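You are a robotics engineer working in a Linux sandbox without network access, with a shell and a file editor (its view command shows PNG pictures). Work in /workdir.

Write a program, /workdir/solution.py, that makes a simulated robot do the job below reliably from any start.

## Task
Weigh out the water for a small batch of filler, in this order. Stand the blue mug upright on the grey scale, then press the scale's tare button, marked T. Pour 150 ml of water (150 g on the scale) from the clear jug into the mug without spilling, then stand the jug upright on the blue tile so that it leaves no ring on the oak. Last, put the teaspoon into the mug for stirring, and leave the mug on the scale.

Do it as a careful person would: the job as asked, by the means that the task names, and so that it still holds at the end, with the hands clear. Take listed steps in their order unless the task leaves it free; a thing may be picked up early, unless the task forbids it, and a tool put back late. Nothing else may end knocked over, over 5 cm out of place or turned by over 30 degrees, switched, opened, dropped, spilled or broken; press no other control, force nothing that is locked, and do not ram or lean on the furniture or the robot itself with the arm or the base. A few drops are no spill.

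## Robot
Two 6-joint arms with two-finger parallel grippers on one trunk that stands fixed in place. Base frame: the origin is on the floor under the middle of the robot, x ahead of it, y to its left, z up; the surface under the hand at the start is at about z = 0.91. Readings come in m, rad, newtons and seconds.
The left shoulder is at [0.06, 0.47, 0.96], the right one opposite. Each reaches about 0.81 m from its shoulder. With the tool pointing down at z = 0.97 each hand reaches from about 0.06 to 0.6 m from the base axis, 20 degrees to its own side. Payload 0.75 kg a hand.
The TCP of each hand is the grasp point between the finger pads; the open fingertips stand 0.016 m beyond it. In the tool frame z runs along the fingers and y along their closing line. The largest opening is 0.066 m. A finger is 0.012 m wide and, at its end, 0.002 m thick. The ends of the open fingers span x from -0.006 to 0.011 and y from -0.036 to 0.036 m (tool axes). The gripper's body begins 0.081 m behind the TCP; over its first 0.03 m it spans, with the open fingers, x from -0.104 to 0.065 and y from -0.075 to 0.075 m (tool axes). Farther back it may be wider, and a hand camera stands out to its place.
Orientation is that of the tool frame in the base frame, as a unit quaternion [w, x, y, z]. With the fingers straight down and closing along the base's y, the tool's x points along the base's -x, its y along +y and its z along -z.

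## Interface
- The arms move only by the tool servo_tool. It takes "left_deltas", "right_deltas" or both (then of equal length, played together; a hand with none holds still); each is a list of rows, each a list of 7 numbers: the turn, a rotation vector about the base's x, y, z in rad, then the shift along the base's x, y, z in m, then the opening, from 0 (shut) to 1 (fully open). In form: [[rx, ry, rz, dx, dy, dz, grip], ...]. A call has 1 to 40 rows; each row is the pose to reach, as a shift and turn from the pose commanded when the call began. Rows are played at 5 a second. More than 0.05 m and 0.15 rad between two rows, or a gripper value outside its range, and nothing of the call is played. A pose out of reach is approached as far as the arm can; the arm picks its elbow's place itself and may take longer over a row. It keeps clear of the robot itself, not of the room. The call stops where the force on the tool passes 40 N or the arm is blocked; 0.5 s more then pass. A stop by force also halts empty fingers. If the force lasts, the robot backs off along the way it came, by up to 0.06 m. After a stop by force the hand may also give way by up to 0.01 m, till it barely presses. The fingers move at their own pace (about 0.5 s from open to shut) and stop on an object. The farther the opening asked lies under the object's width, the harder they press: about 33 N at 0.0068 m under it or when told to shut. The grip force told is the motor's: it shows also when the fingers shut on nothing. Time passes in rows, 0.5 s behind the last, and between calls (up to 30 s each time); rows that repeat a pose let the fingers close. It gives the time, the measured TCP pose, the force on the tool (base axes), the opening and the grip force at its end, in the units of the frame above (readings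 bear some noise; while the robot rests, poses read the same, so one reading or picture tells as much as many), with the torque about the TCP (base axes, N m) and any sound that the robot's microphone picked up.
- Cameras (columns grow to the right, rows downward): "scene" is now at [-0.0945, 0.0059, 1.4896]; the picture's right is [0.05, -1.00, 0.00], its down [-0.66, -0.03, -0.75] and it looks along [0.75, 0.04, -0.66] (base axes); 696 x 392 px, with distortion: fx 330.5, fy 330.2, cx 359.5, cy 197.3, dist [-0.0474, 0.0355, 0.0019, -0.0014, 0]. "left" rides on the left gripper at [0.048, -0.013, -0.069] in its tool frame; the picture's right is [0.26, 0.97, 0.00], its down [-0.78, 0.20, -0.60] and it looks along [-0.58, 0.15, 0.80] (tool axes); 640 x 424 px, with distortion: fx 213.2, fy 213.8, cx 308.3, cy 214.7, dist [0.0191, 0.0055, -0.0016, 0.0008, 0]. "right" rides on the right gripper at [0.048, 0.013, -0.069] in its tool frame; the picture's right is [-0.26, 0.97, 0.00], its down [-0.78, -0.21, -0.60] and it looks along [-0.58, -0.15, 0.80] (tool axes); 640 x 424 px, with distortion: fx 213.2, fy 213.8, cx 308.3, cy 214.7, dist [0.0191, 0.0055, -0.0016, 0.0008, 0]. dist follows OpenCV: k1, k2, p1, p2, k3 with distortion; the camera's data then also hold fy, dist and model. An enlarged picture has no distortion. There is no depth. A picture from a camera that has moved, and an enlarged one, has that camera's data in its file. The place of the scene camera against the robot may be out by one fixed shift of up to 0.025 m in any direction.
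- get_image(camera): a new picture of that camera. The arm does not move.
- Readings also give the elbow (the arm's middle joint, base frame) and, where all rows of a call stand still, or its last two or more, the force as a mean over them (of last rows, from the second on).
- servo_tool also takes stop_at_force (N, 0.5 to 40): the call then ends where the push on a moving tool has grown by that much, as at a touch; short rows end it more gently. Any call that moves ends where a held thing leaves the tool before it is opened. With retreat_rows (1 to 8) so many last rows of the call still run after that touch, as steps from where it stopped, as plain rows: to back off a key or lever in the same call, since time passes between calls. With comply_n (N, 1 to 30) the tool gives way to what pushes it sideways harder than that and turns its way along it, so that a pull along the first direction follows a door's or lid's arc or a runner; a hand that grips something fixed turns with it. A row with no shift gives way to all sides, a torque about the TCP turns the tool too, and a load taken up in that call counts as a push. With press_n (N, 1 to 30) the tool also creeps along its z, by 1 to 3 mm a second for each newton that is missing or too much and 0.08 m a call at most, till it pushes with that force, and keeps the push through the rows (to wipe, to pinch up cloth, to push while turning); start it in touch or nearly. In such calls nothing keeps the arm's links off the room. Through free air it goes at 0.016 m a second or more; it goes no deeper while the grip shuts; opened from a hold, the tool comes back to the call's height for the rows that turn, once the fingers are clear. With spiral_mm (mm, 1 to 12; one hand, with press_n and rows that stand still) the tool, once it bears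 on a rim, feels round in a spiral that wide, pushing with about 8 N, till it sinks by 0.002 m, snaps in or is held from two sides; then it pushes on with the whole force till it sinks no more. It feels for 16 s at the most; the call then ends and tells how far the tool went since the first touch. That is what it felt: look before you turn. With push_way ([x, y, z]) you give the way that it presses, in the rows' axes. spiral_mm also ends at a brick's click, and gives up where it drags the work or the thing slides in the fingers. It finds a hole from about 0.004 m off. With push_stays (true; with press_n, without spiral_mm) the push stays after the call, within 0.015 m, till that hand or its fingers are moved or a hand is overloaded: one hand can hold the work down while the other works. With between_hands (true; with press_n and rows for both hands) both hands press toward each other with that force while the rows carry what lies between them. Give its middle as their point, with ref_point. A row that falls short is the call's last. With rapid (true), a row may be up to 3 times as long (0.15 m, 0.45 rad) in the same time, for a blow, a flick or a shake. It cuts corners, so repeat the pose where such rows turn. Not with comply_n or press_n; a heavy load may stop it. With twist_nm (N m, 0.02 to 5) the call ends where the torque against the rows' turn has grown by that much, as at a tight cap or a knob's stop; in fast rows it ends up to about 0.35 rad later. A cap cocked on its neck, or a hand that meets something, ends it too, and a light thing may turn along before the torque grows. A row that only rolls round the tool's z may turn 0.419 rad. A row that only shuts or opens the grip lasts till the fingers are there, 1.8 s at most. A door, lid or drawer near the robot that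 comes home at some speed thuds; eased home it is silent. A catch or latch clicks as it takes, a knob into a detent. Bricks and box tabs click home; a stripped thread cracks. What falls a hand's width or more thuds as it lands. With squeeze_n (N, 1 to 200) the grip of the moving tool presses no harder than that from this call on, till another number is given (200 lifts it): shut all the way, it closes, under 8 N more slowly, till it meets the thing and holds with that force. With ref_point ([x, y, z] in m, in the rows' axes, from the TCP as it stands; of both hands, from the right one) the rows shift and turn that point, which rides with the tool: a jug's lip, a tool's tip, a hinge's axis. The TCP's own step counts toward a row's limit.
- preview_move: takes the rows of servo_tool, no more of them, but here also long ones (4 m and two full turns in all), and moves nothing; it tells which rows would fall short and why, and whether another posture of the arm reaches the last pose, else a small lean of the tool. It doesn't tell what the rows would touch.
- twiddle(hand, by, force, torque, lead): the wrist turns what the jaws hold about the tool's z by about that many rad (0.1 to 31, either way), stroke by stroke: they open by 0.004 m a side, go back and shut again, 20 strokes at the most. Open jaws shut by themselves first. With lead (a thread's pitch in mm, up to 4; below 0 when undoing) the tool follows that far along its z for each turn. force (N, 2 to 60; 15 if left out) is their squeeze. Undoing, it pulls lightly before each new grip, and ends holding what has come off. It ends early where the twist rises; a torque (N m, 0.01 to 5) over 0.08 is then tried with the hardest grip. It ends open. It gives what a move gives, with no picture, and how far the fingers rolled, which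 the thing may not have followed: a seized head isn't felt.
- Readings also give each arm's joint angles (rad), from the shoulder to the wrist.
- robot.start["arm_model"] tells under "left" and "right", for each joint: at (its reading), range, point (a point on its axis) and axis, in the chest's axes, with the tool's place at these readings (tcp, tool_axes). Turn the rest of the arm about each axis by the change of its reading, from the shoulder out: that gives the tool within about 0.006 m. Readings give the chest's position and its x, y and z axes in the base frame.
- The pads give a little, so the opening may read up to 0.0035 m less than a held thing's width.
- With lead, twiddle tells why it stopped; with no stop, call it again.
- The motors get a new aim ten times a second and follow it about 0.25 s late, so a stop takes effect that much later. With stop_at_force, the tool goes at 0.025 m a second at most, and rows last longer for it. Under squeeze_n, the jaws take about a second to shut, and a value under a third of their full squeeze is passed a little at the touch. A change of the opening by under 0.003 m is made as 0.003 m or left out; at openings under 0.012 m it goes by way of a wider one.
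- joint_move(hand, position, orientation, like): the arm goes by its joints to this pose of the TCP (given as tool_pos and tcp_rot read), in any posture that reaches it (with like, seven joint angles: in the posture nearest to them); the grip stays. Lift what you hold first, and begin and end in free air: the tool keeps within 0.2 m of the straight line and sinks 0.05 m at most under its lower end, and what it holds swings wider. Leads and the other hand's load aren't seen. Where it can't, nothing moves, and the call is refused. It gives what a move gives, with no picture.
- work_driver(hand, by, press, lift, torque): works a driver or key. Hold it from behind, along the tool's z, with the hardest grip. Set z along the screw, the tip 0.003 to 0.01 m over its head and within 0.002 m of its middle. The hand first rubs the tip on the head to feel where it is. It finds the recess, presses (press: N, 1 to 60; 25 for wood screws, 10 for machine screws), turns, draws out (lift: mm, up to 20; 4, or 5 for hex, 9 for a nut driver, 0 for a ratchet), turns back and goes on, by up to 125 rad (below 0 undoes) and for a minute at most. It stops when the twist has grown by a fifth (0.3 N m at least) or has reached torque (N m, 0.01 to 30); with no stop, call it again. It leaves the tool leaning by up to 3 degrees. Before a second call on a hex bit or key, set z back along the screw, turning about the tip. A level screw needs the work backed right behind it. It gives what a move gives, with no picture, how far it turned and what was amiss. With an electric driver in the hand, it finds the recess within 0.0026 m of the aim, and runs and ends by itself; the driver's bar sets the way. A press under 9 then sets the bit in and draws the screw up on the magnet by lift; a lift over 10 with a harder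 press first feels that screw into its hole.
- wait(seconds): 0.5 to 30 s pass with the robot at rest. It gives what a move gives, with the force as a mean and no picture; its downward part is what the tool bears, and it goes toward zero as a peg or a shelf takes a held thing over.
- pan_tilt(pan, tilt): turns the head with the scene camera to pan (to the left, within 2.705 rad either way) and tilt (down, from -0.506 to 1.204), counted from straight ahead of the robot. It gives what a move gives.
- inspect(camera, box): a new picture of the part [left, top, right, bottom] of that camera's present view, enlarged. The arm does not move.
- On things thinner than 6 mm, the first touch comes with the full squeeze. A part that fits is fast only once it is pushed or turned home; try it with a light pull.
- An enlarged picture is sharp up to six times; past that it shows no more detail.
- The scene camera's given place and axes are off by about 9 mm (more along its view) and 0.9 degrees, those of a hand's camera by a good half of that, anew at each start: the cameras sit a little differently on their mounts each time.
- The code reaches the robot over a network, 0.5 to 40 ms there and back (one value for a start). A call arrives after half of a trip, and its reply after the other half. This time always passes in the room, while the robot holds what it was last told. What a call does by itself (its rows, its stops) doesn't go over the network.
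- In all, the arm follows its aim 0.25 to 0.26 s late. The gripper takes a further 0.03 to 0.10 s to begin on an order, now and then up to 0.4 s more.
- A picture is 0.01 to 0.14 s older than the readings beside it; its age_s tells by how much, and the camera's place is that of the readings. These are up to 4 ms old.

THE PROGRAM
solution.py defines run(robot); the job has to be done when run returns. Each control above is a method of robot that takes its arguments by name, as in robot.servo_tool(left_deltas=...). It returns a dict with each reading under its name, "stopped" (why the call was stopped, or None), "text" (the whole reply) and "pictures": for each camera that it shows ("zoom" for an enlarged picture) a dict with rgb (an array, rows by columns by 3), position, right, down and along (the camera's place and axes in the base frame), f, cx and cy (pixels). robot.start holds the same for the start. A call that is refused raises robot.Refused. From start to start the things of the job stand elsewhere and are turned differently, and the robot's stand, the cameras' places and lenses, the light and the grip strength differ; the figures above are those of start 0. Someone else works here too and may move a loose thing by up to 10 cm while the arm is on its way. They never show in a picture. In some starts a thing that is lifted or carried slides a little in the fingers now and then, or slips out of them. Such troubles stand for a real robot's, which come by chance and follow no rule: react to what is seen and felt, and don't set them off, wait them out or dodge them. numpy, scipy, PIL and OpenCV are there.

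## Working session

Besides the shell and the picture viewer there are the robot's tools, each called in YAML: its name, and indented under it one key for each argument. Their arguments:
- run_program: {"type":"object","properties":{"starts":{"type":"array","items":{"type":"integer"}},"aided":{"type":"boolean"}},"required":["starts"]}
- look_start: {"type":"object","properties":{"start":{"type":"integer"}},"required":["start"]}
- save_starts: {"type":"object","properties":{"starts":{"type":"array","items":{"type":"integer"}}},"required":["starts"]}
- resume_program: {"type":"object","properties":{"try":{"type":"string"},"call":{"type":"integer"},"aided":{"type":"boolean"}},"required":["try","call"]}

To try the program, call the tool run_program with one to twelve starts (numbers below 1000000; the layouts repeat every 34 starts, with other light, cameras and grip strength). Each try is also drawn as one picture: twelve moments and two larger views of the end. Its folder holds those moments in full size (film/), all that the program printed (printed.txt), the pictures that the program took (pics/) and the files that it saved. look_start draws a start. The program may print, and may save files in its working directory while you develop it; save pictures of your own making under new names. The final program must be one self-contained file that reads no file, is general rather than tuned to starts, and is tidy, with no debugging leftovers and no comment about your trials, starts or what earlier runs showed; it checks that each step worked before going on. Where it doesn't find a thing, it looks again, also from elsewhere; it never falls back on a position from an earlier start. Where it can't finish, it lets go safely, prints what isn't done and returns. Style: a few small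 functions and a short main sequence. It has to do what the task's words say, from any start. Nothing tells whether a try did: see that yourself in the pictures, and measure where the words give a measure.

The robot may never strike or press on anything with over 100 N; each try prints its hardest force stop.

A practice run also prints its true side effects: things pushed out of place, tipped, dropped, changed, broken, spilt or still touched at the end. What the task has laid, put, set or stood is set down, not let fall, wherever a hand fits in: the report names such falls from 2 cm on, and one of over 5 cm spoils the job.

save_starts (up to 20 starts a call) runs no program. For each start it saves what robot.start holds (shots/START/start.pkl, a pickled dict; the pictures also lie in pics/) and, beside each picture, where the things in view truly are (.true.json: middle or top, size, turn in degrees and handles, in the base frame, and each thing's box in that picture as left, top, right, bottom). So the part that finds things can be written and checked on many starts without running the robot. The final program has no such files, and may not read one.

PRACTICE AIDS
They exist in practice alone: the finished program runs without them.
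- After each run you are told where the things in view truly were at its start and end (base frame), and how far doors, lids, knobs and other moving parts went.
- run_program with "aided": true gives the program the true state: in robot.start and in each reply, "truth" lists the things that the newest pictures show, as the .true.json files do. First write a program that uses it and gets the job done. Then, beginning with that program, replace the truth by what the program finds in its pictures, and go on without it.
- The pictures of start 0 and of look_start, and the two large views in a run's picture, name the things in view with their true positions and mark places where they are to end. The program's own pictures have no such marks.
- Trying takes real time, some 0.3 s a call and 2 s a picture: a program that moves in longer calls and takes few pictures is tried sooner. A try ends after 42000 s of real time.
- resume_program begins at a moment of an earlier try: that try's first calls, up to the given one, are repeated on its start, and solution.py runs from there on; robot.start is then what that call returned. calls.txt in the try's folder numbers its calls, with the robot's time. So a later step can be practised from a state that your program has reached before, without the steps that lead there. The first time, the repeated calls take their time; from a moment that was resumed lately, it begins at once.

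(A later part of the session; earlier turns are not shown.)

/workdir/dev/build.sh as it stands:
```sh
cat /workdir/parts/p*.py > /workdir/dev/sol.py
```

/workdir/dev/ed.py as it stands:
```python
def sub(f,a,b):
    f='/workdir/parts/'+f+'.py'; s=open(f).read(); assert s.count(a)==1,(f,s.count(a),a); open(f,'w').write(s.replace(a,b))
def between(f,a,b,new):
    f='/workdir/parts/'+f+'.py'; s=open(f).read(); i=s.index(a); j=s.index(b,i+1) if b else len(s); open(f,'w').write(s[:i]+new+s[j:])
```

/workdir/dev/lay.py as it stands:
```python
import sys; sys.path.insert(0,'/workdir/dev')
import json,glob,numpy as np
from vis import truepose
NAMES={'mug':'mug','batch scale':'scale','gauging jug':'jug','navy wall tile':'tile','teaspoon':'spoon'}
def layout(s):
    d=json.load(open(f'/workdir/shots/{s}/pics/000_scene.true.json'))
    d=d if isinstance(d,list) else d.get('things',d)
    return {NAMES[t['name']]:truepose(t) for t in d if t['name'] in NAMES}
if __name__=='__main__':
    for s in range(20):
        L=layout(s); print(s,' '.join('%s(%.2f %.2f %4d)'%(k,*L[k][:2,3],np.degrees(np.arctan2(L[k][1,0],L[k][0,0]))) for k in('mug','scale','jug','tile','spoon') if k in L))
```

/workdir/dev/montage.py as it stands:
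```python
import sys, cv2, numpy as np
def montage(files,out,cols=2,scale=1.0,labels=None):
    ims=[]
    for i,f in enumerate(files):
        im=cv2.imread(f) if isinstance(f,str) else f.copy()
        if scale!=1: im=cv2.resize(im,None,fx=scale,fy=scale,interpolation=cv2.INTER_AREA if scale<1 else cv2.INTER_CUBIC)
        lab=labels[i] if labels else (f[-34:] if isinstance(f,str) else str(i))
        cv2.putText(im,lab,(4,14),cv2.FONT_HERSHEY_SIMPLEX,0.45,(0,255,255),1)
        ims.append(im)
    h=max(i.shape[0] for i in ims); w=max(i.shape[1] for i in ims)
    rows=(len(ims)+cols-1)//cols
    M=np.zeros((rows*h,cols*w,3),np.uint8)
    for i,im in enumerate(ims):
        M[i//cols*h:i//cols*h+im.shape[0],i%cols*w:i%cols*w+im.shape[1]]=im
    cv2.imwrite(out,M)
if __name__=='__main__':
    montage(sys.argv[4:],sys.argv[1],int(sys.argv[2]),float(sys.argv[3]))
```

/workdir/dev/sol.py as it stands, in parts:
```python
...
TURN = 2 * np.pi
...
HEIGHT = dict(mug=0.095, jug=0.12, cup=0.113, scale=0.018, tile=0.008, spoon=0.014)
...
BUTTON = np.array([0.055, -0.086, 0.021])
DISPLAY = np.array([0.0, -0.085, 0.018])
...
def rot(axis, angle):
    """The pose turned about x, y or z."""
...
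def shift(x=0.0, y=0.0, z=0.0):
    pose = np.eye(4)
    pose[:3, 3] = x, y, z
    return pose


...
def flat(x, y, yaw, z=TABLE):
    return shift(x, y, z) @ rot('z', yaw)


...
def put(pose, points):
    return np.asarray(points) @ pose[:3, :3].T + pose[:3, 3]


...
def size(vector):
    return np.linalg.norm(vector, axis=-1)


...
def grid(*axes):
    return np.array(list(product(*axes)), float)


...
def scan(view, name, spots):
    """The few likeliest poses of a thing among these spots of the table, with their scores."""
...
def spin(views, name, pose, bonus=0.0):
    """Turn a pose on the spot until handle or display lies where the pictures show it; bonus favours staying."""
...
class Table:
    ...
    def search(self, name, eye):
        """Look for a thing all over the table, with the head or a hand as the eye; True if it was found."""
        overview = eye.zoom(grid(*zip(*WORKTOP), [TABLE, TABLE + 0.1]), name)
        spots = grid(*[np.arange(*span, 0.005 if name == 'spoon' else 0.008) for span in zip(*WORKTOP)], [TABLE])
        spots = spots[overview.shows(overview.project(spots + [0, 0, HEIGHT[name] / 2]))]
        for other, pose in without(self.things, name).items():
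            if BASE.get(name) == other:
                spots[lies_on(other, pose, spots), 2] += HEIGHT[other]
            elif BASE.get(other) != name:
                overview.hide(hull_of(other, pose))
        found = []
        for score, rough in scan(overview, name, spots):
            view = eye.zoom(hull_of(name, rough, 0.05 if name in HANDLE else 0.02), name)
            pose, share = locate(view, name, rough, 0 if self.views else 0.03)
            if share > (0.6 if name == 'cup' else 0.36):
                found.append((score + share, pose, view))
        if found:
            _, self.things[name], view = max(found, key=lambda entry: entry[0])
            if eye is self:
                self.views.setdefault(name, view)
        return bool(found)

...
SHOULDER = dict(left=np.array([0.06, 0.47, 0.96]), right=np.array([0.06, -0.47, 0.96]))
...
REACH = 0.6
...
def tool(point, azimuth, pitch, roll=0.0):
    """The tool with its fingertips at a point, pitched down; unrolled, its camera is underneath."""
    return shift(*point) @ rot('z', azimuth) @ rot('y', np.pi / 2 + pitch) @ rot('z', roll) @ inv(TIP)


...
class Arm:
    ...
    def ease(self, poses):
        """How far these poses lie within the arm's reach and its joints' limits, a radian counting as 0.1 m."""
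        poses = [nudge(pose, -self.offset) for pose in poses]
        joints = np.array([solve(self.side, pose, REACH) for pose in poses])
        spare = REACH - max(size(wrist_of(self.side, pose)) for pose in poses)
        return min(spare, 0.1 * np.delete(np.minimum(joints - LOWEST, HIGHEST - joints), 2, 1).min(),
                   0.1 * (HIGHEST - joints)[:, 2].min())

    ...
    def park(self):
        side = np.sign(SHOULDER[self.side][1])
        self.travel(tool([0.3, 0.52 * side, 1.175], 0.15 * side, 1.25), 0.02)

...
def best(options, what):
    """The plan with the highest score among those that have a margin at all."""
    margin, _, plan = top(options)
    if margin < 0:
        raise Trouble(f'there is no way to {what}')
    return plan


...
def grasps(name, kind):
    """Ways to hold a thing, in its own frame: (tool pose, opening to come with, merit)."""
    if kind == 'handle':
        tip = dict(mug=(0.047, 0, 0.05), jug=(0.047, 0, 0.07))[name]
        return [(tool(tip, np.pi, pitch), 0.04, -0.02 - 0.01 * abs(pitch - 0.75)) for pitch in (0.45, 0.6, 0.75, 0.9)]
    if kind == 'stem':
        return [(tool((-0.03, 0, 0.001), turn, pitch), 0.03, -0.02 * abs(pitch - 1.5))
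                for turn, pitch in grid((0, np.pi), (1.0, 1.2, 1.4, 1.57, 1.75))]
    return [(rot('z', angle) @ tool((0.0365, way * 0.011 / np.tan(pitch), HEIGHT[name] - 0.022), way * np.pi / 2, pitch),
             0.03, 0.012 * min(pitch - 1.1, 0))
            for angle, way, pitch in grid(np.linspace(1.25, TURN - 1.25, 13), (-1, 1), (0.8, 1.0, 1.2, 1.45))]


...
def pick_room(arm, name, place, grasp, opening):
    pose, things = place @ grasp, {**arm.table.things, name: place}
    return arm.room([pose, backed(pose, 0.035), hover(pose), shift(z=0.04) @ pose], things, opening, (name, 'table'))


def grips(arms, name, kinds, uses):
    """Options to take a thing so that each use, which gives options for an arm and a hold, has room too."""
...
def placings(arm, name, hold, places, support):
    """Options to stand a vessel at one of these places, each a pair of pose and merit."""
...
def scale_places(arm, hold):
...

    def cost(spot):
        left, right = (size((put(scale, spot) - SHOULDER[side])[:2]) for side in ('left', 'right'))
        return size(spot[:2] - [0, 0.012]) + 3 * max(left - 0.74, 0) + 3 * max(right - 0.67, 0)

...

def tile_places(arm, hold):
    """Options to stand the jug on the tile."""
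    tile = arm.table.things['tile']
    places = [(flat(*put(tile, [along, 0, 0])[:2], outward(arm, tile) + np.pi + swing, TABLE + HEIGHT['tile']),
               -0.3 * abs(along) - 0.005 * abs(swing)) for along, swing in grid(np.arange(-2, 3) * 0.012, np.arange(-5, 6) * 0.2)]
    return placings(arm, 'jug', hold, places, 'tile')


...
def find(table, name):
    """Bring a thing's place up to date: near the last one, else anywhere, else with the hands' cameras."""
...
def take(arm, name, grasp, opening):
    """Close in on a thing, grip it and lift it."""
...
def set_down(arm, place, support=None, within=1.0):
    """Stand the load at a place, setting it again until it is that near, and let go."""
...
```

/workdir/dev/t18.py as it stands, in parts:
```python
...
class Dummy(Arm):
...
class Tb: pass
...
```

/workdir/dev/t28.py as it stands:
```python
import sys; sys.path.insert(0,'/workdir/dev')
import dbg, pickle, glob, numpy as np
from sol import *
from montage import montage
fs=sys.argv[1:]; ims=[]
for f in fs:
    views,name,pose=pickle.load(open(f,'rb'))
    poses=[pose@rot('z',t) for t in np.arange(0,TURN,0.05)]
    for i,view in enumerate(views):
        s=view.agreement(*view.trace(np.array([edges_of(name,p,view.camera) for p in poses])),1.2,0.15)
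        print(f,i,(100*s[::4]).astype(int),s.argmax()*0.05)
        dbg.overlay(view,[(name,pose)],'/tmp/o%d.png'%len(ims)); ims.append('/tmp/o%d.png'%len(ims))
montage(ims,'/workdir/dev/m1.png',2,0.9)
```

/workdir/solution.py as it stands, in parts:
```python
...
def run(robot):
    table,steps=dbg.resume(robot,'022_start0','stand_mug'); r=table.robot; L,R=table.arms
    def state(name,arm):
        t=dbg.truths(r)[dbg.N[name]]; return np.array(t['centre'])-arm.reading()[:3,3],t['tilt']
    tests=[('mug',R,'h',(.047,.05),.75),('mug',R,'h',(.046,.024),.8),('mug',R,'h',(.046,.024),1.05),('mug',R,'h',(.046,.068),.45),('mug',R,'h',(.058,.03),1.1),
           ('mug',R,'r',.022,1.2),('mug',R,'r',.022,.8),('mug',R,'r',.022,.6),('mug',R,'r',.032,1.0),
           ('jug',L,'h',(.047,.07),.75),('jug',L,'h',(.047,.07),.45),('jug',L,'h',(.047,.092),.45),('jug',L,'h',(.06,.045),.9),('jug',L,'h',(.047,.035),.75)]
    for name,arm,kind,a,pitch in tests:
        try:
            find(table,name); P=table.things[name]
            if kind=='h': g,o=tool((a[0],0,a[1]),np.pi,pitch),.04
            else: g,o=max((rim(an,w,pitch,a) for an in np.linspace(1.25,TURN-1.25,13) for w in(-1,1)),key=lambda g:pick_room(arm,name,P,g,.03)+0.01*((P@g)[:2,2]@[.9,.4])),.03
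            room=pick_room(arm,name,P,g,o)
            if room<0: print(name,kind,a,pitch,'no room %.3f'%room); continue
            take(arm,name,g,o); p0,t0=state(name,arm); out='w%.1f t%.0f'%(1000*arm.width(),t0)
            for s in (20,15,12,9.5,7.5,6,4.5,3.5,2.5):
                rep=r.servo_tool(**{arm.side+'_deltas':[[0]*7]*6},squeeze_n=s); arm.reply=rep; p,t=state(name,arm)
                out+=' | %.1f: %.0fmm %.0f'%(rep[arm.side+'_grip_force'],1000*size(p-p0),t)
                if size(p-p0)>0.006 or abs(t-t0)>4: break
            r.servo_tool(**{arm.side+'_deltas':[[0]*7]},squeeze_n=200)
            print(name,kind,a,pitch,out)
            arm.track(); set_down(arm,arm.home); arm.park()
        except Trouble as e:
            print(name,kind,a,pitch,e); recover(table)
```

```bash
cd /workdir; grep -E "mug" runs/024_start6/log.txt | grep -v match | head -24; python dev/t28.py runs/024_start6/spin_37.pkl runs/024_start6/spin_55.pkl runs/024_start6/spin_92.pkl
```

```text
   -- search mug (330 -190 910 y-26 t0)
   == STEP stand the mug on the scale wall 63 cpu 6
   CHECKPOINT stand_mug 29
   -- update mug True (328 -190 910 y-25 t0)
   -- update mug True (328 -190 910 y-24 t0)
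   >> turn_handle mug
   >> take mug
   -- spin mug (328 -190 910 y-24 t0) (328 -190 910 y-40 t0)
   -- update mug True (328 -190 910 y-38 t0)
   -- update mug True (328 -190 910 y-37 t0)
   -- update mug True (328 -190 910 y-37 t0)
   >> turn_handle mug
   >> take mug
   -- spin mug (328 -190 910 y-37 t0) (328 -190 910 y-47 t0)
   -- register ['mug'] n91 [ -1.4   1.7   0.7  62.5 -32.   59.3]
   -- register ['mug'] n97 [-0.   2.3 -0.2 -3.7 -3.8 45.3]
   -- update mug True (327 -187 910 y-90 t0)
   >> take mug
   -- spin mug (327 -187 910 y-90 t0) (327 -187 910 y108 t0)
   -- update mug True (327 -187 910 y113 t0)
   -- update mug True (327 -187 910 y114 t0)
   -- update mug True (327 -187 910 y114 t0)
   >> take mug
   -- spin mug (327 -187 910 y114 t0) (327 -187 910 y109 t0)
runs/024_start6/spin_37.pkl 0 [53 52 52 51 50 49 47 49 47 47 46 46 45 48 50 49 49 52 50 46 45 46 46 48 48 48 47 50 51 51 52 53] 3.45
runs/024_start6/spin_37.pkl 1 [44 43 42 43 43 42 40 41 40 40 41 40 40 40 41 43 46 54 44 44 42 42 43 43 44 44 43 43 45 47 46 45] 3.45
runs/024_start6/spin_55.pkl 0 [52 53 53 52 51 50 49 47 48 47 46 45 45 45 47 50 48 47 51 52 47 44 45 45 48 47 48 48 49 51 51 52] 3.6500000000000004
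runs/024_start6/spin_55.pkl 1 [42 40 39 38 37 39 40 40 41 41 43 43 45 45 45 43 45 43 42 44 41 38 37 40 42 41 43 43 43 43 42 42] 3.6500000000000004
runs/024_start6/spin_92.pkl 0 [42 44 45 46 47 47 47 48 47 46 44 43 41 42 41 39 42 43 52 47 45 42 41 42 42 41 40 41 41 43 43 43] 3.5500000000000003
runs/024_start6/spin_92.pkl 1 [39 44 40 33 33 35 34 33 33 34 37 42 44 43 43 43 43 43 43 44 44 40 39 38 38 38 38 36 37 38 41 39] 3.75
```

View /workdir/dev/m1.png

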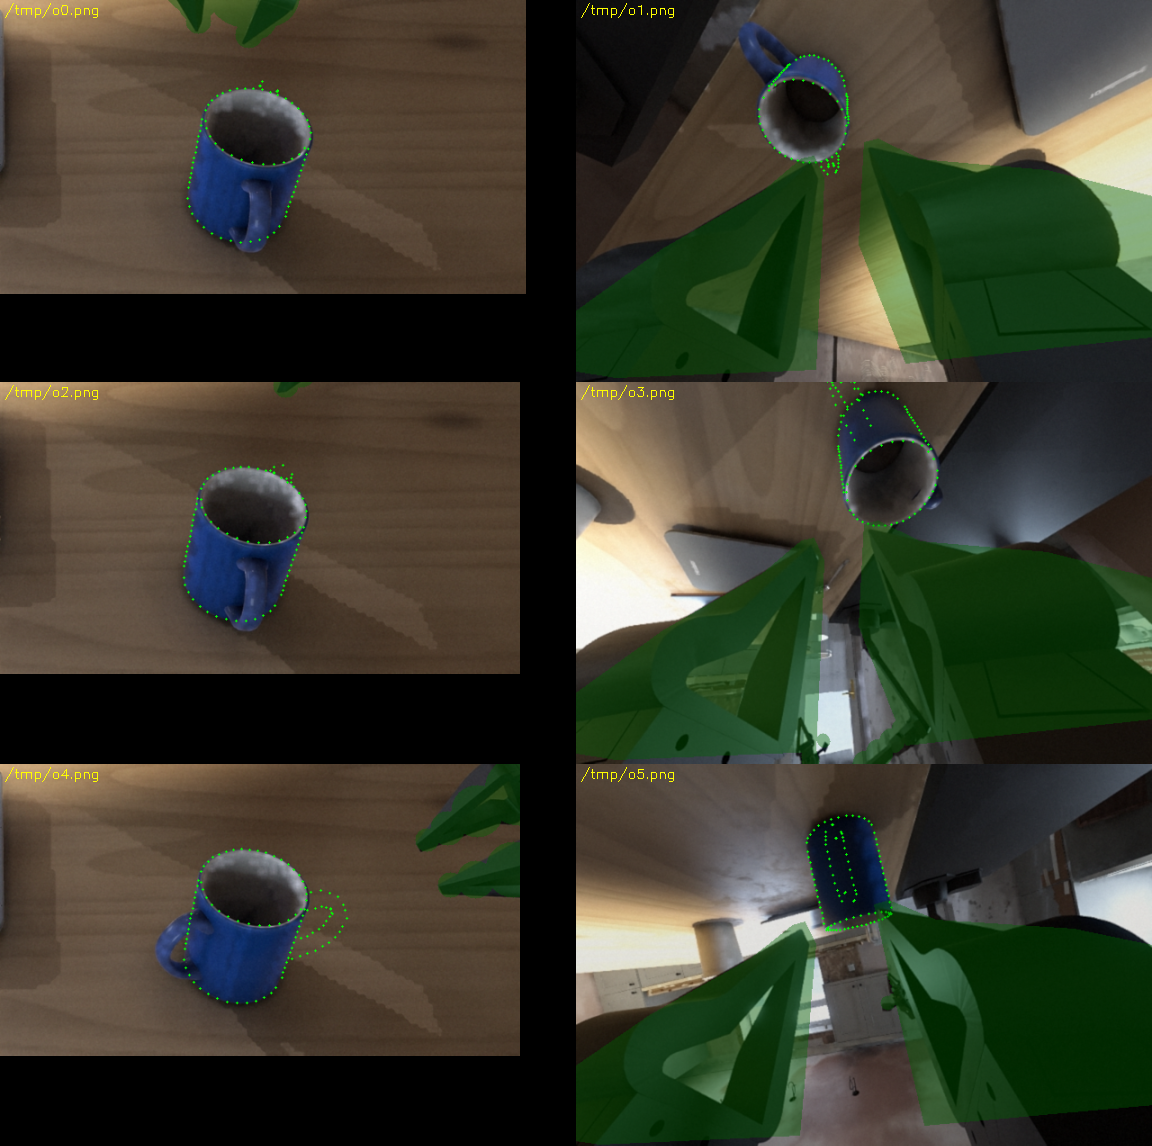

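```bash
cd /workdir; python - <<'E'
s=open('solution.py').read()
i=s.index("    tests=["); j=s.index("    for name,arm,kind")
s=s[:i]+"""    tests=[('mug',R,'h',(.044,.042),.9),('mug',R,'h',(.044,.05),.75),('mug',R,'h',(.044,.057),.6),('mug',R,'h',(.044,.064),.5),
           ('mug',R,'r',.032,1.2),('mug',R,'r',.032,.9),('mug',R,'r',.028,.75),('jug',L,'t',0,0),
           ('jug',L,'h',(.047,.07),.75),('jug',L,'h',(.047,.07),.45),('jug',L,'h',(.044,.083),.45),('jug',L,'h',(.044,.088),.3),('jug',L,'h',(.044,.075),.3),('jug',L,'h',(.044,.1),.25)]
"""+s[j:]
s=s.replace("            if kind=='h': g,o","""            if kind=='t':
                pl=[(flat(0.47,0.2,np.radians(-168)),0)]
                _,g,o=best(grips([arm],name,['rim'],[lambda a,h:placings(a,name,h,pl,'table')]),'turn'); take(arm,name,g,o); set_down(arm,pl[0][0]); arm.park(); continue
            if kind=='h': g,o""")
s=s.replace("find(table,name); P=","table.search(name,table); P=").replace("    def state(","    sol.spin.__defaults__=None; sp=sol.spin; sol.spin=lambda v,n,p,b=0: p if b else sp(v,n,p,0)\n    def state(")
s=s.replace("if room<0:","if room<-0.003:")
open('solution.py','w').write(s)
E
python - <<'E'
import sys; sys.path.insert(0,'/workdir/dev')
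from t18 import *
t=Tb(); t.things=layout(0); L=Dummy('left',t); t.arms=[L]
for x,y in((.47,.2),(.5,.2),(.52,.22)):
  for yaw in (-190,-180,-168,-155,100,110):
    print(x,y,yaw,[round(1000*pick_room(L,'jug',flat(x,y,np.radians(yaw)),tool((.044,0,z),np.pi,p),.04)) for z,p in((.07,.75),(.083,.45),(.088,.3),(.1,.25))])
E
```

```text
0.47 0.2 -190 [35, 35, 35, 35]
0.47 0.2 -180 [35, 35, 35, 35]
0.47 0.2 -168 [35, 25, 8, 4]
0.47 0.2 -155 [35, 32, 17, 13]
0.47 0.2 100 [35, 35, 35, 35]
0.47 0.2 110 [35, 35, 35, 35]
0.5 0.2 -190 [35, 35, 35, 35]
0.5 0.2 -180 [35, 35, 35, 35]
0.5 0.2 -168 [35, 35, 35, 32]
0.5 0.2 -155 [35, 35, 35, 35]
0.5 0.2 100 [35, 35, 35, 35]
0.5 0.2 110 [35, 35, 35, 35]
0.52 0.22 -190 [35, 35, 35, 35]
0.52 0.22 -180 [35, 35, 35, 35]
0.52 0.22 -168 [35, 35, 35, 35]
0.52 0.22 -155 [35, 35, 35, 35]
0.52 0.22 100 [35, 35, 35, 35]
0.52 0.22 110 [35, 35, 35, 35]
```

```bash
cd /workdir; sed -i 's/flat(0.47,0.2,np.radians(-168))/flat(0.49,0.2,np.radians(180))/' solution.py
```

```text
(no output)
```

resume_program:
  try: "022_start0"
  call: 30
  aided: true

```text
start 0: the program ran to its end; ended at 718 s after 669 calls; force stops 0; side effects: something was spilt; picture: runs/026_start0/film.png
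truly, at the start (base frame, m): mug middle [0.447, -0.3, 0.957], turned 163.0 degrees; batch scale middle [0.541, -0.045, 0.919], turned 100.0 degrees; batch scale tare button middle [0.616, 0.024, 0.929], slid to -0.0 (shut 0.0, open 0.002); gauging jug middle [0.391, 0.188, 0.97], turned -172.0 degrees; navy wall tile middle [0.629, 0.229, 0.914], turned 17.0 degrees; teaspoon middle [0.321, -0.019, 0.917], turned 156.0 degrees
truly, at the end (base frame, m): mug middle [0.526, -0.241, 0.957], turned 123.0 degrees; batch scale middle [0.541, -0.045, 0.919], turned 100.0 degrees; batch scale tare button middle [0.616, 0.024, 0.929], slid to -0.0 (shut 0.0, open 0.002); gauging jug middle [0.5, 0.208, 0.971], turned -166.0 degrees; navy wall tile middle [0.629, 0.229, 0.914], turned 17.0 degrees; teaspoon middle [0.321, -0.019, 0.917], turned 156.0 degrees
truly, parts that move: batch scale tare button slides from 0 (shut) to 2 (open) mm: -0 at the start, -0 to -0 on the way, -0 at the end
mug h (0.044, 0.042) 0.9 w7.6 t0 | 20.2: 1mm 0 | 16.7: 1mm 0 | 13.1: 1mm 0 | 10.5: 1mm 0 | 9.8: 1mm 0 | 7.2: 1mm 0 | 6.6: 1mm 0 | 5.6: 12mm 14
mug h (0.044, 0.05) 0.75 w8.6 t0 | 20.7: 1mm 0 | 16.5: 1mm 0 | 13.2: 1mm 0 | 10.4: 1mm 0 | 6.6: 1mm 1 | 6.9: 1mm 1 | 6.5: 1mm 1 | 3.8: 12mm 17
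mug h (0.044, 0.057) 0.6 w9.6 t0 | 20.7: 0mm 0 | 16.9: 1mm 0 | 13.4: 1mm 0 | 10.6: 1mm 0 | 7.0: 1mm 0 | 6.8: 1mm 0 | 7.6: 1mm 0 | 3.4: 12mm 18
mug h (0.044, 0.064) 0.5 the mug is no longer where it was
mug r 0.032 1.2 w4.8 t5 | 19.8: 6mm 6 | 16.9: 7mm 6
mug r 0.032 0.9 w8.0 t5 | 20.0: 1mm 5 | 16.9: 1mm 5 | 12.8: 1mm 6 | 10.6: 2mm 6 | 10.2: 2mm 6 | 7.4: 11mm 16
mug r 0.028 0.75 w5.6 t16 | 20.1: 1mm 16 | 16.6: 1mm 16 | 13.4: 1mm 16 | 10.3: 3mm 16 | 7.9: 6mm 17
jug h (0.047, 0.07) 0.75 w4.8 t2 | 21.0: 1mm 2 | 17.0: 0mm 3 | 13.5: 1mm 3 | 9.8: 0mm 3 | 6.8: 0mm 3 | 6.6: 0mm 3 | 6.9: 1mm 3 | 3.6: 1mm 3 | 4.0: 1mm 3
jug h (0.047, 0.07) 0.45 w5.2 t5 | 20.3: 3mm 8 | 16.9: 4mm 10
jug h (0.044, 0.083) 0.45 w6.8 t1 | 20.4: 1mm 1 | 16.5: 1mm 1 | 13.1: 1mm 1 | 10.5: 1mm 1 | 7.0: 1mm 2 | 6.5: 1mm 2 | 7.4: 1mm 2 | 3.4: 14mm 20
jug h (0.044, 0.088) 0.3 w7.8 t1 | 20.2: 1mm 1 | 16.9: 1mm 1 | 13.3: 0mm 1 | 10.4: 0mm 1 | 6.4: 1mm 2 | 7.0: 1mm 2 | 2.8: 16mm 22
jug h (0.044, 0.075) 0.3 w5.0 t1 | 20.4: 1mm 1 | 16.4: 1mm 1 | 13.6: 3mm 2 | 9.7: 13mm 13
jug h (0.044, 0.1) 0.25 w11.2 t2 | 20.5: 14mm 17
```

```bash
cd /workdir; ls runs | tail -12 | tr '\n' ' '; cat > /tmp/e.py <<'E'
import sys; sys.path.insert(0,'dev')
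from ed import *
between('p6',"    if kind == 'handle':","    if kind == 'stem':","""    if kind == 'handle':
        # The fingers hold best where they cross the handle's upper corner.
        x, z, flattest = dict(mug=(0.067, 0.072, 0.6), jug=(0.077, 0.098, 0.3))[name]
        return [(tool((0.044, 0, z - (x - 0.044) * np.tan(pitch)), np.pi, pitch), 0.04, -0.008 - 0.01 * abs(pitch - 0.75))
                for pitch in np.arange(flattest, 0.91, 0.15)]
""")
sub('p6',"0.03, 0.012 * min(pitch - 1.1, 0))","0.03, 0.03 * min(pitch - 1.2, 0))")
sub('p6',"(0.8, 1.0, 1.2, 1.45))]","(0.9, 1.05, 1.2, 1.45))]")
between('p6',"    def cost(spot):","def tile_places",'''    def cost(spot, weight=0):
        left, right = (size((put(scale, spot) - SHOULDER[side])[:2]) for side in ('left', 'right'))
        return size(spot[:2] - [0, 0.012]) + 4 * max(left - 0.73, 0) + weight * max(right - 0.63, 0)

    def merit(place):
        off_controls = size(put(place, [0.07, 0, 0]) - np.array([BUTTON, DISPLAY])).min()
        return 0.2 * min(off_controls - 0.1, 0) - 0.15 * cost(place[:3, 3])

    spots = grid(np.arange(-4, 5) * 0.009, np.arange(-3, 8) * 0.007, [HEIGHT['scale']])
    spots = spots[size(spots - BUTTON) > 0.085]
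    spots = {tuple(min(spots, key=lambda spot: cost(spot, weight))) for weight in (0, 3)}
    places = [shift(*spot) @ rot('z', yaw) for spot in spots for yaw in np.arange(0, TURN, TURN / 24)]
    return placings(arm, 'mug', hold, [(scale @ place, merit(place)) for place in places], 'scale')


''')
sub('p5',"spare = REACH - max(","spare = REACH - 0.01 - max(")
sub('p3',"""            if share > (0.6 if name == 'cup' else 0.36):
                found.append((score + share, pose, view))
""","""            if share > (0.6 if name == 'cup' else 0.36):
                spot = put(pose, [[0.048 * (name == 'spoon'), 0, 0]])
                found += [(score + share, pose, view) for score, _ in scan(overview, name, spot)]
""")
sub('p3',"for score, rough in scan(overview, name, spots):","for _, rough in scan(overview, name, spots):")
E
python /tmp/e.py; sh dev/build.sh; OMP_NUM_THREADS=1 python dev/t18.py; OMP_NUM_THREADS=1 python dev/t11.py | cut -c1-170
```

```text
022_start3 023_start3 024_start1 024_start2 024_start3 024_start4 024_start5 024_start6 024_start7 024_start8 025_start0 026_start0  1 | mug  0 turn  0 FAIL 0s
 0 | mug 35 r p43h | tare 12 l p45 | jug 27 l p43h lip 1.6 34 38 LOOK | spoon  5 r p80 p 4 3s
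 2 | mug  0 turn 35 p69 -> 29 r p34h | tare 35 l p74 | jug 34 l p43h lip -1.6 34 79  | spoon 24 l p80 p17 5s
 3 | mug 31 r p52h | tare 31 r p60 | jug  2 turn 35 p69 -> 34 l p34h lip 1.6 34 80  | spoon 18 r p90 p 7 4s
 4 | mug  0 turn 35 p60 -> 35 r p34h | tare 14 r p37 | jug  8 turn 35 p69 -> 34 l p34h lip 1.6 34 79  | spoon 18 l p80 p 3 4s
 5 | mug 33 r p43h | tare 35 r p60 | jug  0 turn 34 p60 -> 33 l p34h lip 1.6 33 80  | spoon 20 r p80 p10 3s
 7 | mug 17 r p52 | tare 35 r p60 | jug 34 l p43h lip -1.6 34 80  | spoon 26 r p69 p21 3s
 8 | mug  0 turn 35 p69 -> 30 r p34h | tare 24 r p60 | jug  0 turn 35 p69 -> 33 l p34h lip 1.6 33 80  | spoon 11 r p69 p 7 4s
 6 | mug  0 turn 35 p69 -> 35 r p34h | tare 34 l p74 | jug  0 turn 35 p69 -> 33 l p43h lip 1.6 33 80  | spoon 24 l p80 p17 9s
10 | mug 35 r p52h | tare 35 r p67 | jug 34 l p43h lip 1.6 34 80  | spoon 14 l p80 p 4 3s
 9 | mug  0 turn 33 p52 -> 35 r p43h | tare 35 l p82 | jug 34 l p43h lip -1.6 35 79  | spoon 14 l p80 p 4 4s
12 | mug 35 r p52h | tare 35 l p52 | jug 19 l p17h lip -1.6 21 78  | spoon 11 r p80 p10 2s
11 | mug 35 r p43h | tare 35 l p45 | jug 26 l p52h lip 1.6 34 34 LOOK | spoon 23 r p69 p 7 3s
14 | mug 35 r p52h | tare 35 r p52 | jug 34 l p43h lip 1.6 34 80  | spoon 16 l p57 p19 3s
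13 | mug 33 r p52 | tare 35 r p60 | jug  0 turn 31 p69 -> 34 l p34h lip 1.6 34 79  | spoon 24 r p80 p17 5s
16 | mug 31 r p52 | tare 35 r p60 | jug 25 l p43h lip -1.6 25 80  | spoon 24 r p80 p17 3s
17 | mug  0 turn 33 p52 -> 35 r p34h | tare 35 r p67 | jug  9 turn 34 p60 -> 24 l p17h lip 1.6 24 20 LOOK | spoon 21 r p80 p10 4s
15 | mug 35 r p69 | tare 35 r p60 | jug  0 turn 35 p83 -> 34 l p43h lip 1.6 34 80  | spoon 24 r p80 p17 10s
18 | mug 28 r p34h | tare 12 r p37 | jug 34 l p43h lip 1.6 34 45 LOOK | spoon 13 l p80 p 4 3s
19 | mug 35 r p60 | tare 35 r p74 | jug  0 turn 35 p69 -> 25 l p17h lip 1.6 25 79  | spoon 24 r p80 p17 5s
0  sc[0.84](1 -1 0) mu[0.61](-0 -3 -0) ju[0.47 0.16](-1 2 2) ti[0.98](0 1 -0) cu[0.85 0.82](-129 -167) sp[0.86](1 -2 -0) 2.1
1  sc[0.68](-1 0 0) mu[0.58](1 -3 1) ju[0.60](1 1 -1) ti[0.71](-1 2 0) cu[0.81](118 175) sp[0.74 0.34 0.08](-0 -0 1) 2.4
2  sc[0.89](-1 -0 0) mu[0.68](-0 -2 1) ju[0.65 0.16](-0 2 1) ti[1.00](1 1 -0) cu[0.88 0.88](-170 132) sp[0.54](-7 -2 5) 2.1
4  sc[0.61](-0 -2 -1) mu[0.54](0 -2 0) ju[0.59 0.23](-1 2 2) ti[0.85 0.44 0.46](1 2 -0) cu[0.84 0.85](194 -67) sp[0.58 0.42 0.31](-2 0 -0) 2.9
5  sc[0.75](-2 -0 1) mu[0.67](-1 -3 -3) ju[0.56 0.16](2 -1 -1) ti[0.75](1 4 0) cu[0.85 0.85](101 197) sp[0.75 0.21 0.17](-1 -3 1) 2.3
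6  sc[0.76](0 -0 0) mu[0.76](-1 -0 164) ju[0.60](-1 -0 3) ti[0.61](2 1 -1) cu[0.81 0.81](101 198) sp[0.72 0.33](0 -1 -1) 1.9
8  sc[0.82](0 -1 -0) mu[0.69](1 -1 0) ju[0.53 0.11 0.15](-3 1 -1) ti[0.90](2 0 -0) cu[0.84 0.84](101 198) sp[0.63 0.17](-4 1 -5) 2.3
9  sc[0.71](-1 -1 0) mu[0.64](0 -2 11) ju[0.57](-0 0 0) ti[1.00](2 2 1) cu[0.82 0.82](-144 106) sp[0.84](-1 -4 1) 2.2
10  sc[0.63](-1 -2 1) mu[0.61](1 -4 -0) ju[0.57 0.51](1 4 -0) ti[0.68](-1 1 -0) cu[0.81 0.51](72 174) sp[0.84 0.51 0.30](2 -2 0) 2.1
11  sc[0.78](0 -0 -0) mu[0.67](-0 -2 -1) ju[0.48 0.48](-2 1 -1) ti[0.93](1 1 1) cu[0.87 0.84](-183 -168) sp[0.74 0.12 0.16](1 -3 1) 2.4
12  sc[0.68](-0 -1 -0) mu[0.64](-0 -2 -1) ju[0.62](-2 1 2) ti[0.65](3 1 -0) cu[0.87 0.88](-177 -94) sp[0.81 0.25 0.30](-0 -3 1) 2.3
14  sc[0.61](1 0 -0) mu[0.52](-1 -2 0) ju[0.47](-2 -0 0) ti[0.82](2 2 -1) cu[0.84 0.87](191 -104) sp[0.68 0.49](0 -1 1) 2.0
13 NOT FOUND tile 0.78 0.29 0.18
15  sc[0.76](-1 0 -0) mu[0.65](0 -0 1) ju[0.62](-3 -0 1) ti[0.82](4 0 1) cu[0.88 0.85](204 -131) sp[0.60 0.18 0.28](-1 -0 0) 2.2
16  sc[0.81](-1 -0 0) mu[0.67](1 -3 51) ju[0.53](1 3 1) ti[0.71 0.44 0.51](-1 1 -1) cu[0.85 0.84](143 186) sp[0.77 0.25 0.11](-1 -4 -1) 2.3
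17  sc[0.79](-1 -0 0) mu[0.67](1 -2 -0) ju[0.54](-2 0 0) ti[0.75](2 2 1) cu[0.84 0.84](101 199) sp[0.70 0.41 0.25](-2 -1 1) 2.5
18  sc[0.73](-0 -1 -1) mu[0.52](0 -1 1) ju[0.57](-1 1 0) ti[0.82](1 1 -0) cu[0.85 0.87](221 -49) sp[0.79 0.37 0.25](-1 -1 0) 2.7
19  sc[0.64](-1 -0 1) mu[0.57](0 -0 1) ju[0.54](0 -0 48) ti[0.60](1 1 0) cu[0.87 0.87](84 217) sp[0.72 0.20 0.32](0 -4 0) 2.5
37  sc[0.71](-1 -0 0) mu[0.67](-0 -3 -0) ju[0.53](-0 1 1) ti[0.58](1 2 0) cu[0.85 0.85](101 199) sp[0.53 0.37](-1 -1 0) 2.2
41  sc[0.79](-1 -0 0) mu[0.80](1 -3 1) ju[0.57](0 3 1) ti[0.81](-0 1 -0) cu[0.85 0.84](81 189) sp[0.58](-3 -0 -4) 1.8multiprocessing.pool.RemoteTraceback: 
"""
Traceback (most recent call last):
  File "/workdir/dev/t11.py", line 23, in one
    tr={n:truepose(F.truth[N[n]]) for n in N}; A=align(t.things,tr)
                                                 ~~~~~^^^^^^^^^^^^^
  File "/workdir/dev/t11.py", line 9, in align
    A=np.array([things[n][:2,3] for n in('mug','scale','jug','tile')]); B=np.array([truth[n][:2,3] for n in('mug','scale','jug','tile')])
                ~~~~~~^^^
KeyError: 'tile'
"""

The above exception was the direct cause of the following exception:

Traceback (most recent call last):
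  File "/workdir/dev/t11.py", line 32, in <module>
    Pool(2).map(one,RUNS,1)
    ~~~~~~~~~~~^^^^^^^^^^^^
KeyError: 'tile'
```

```bash
cd /workdir && ls parts dev runs | head -120 && wc -l parts/*.py && cat dev/build.sh
```

```text
dev:
Z3.pkl
__pycache__
build.sh
corr.pkl
dbg.py
ed.py
fake.py
hand.py
kin.py
lay.py
looks.pkl
m1.png
m2.png
maps.pkl
models.py
montage.py
sol.py
t1.py
t10.py
t11.py
t12.py
t13.py
t14.py
t15.py
t16.py
t17.py
t18.py
t19.py
t2.py
t20.py
t21.py
t22.py
t23.py
t24.py
t25.py
t26.py
t27.py
t28.py
t29.py
t3.py
t30.py
t4.py
t5.py
t6.py
t7.py
t8.py
t9.py
test_full.py
test_pour.py
vis.py
which

parts:
p1.py
p2.py
p3.py
p4.py
p5.py
p6.py
p7.py

runs:
002_start3
003_start3
004_start3
004_start7
005_start3
005_start7
006_start1
007_start0
007_start1
007_start10
007_start11
007_start2
007_start4
007_start5
007_start6
007_start8
007_start9
008_start12
008_start13
008_start14
008_start15
008_start16
008_start17
008_start18
008_start19
008_start37
008_start41
009_start10
009_start3
010_start10
011_start10
012_start10
013_start10
014_start10
015_start10
016_start10
017_start0
017_start10
018_start10
019_start0
020_start10
021_start10
022_start0
022_start10
022_start3
023_start3
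024_start1
024_start2
024_start3
024_start4
024_start5
024_start6
024_start7
024_start8
025_start0
026_start0
  109 parts/p1.py
  213 parts/p2.py
  231 parts/p3.py
  173 parts/p4.py
  236 parts/p5.py
  205 parts/p6.py
  337 parts/p7.py
 1504 total
cat /workdir/parts/p*.py > /workdir/dev/sol.py
```

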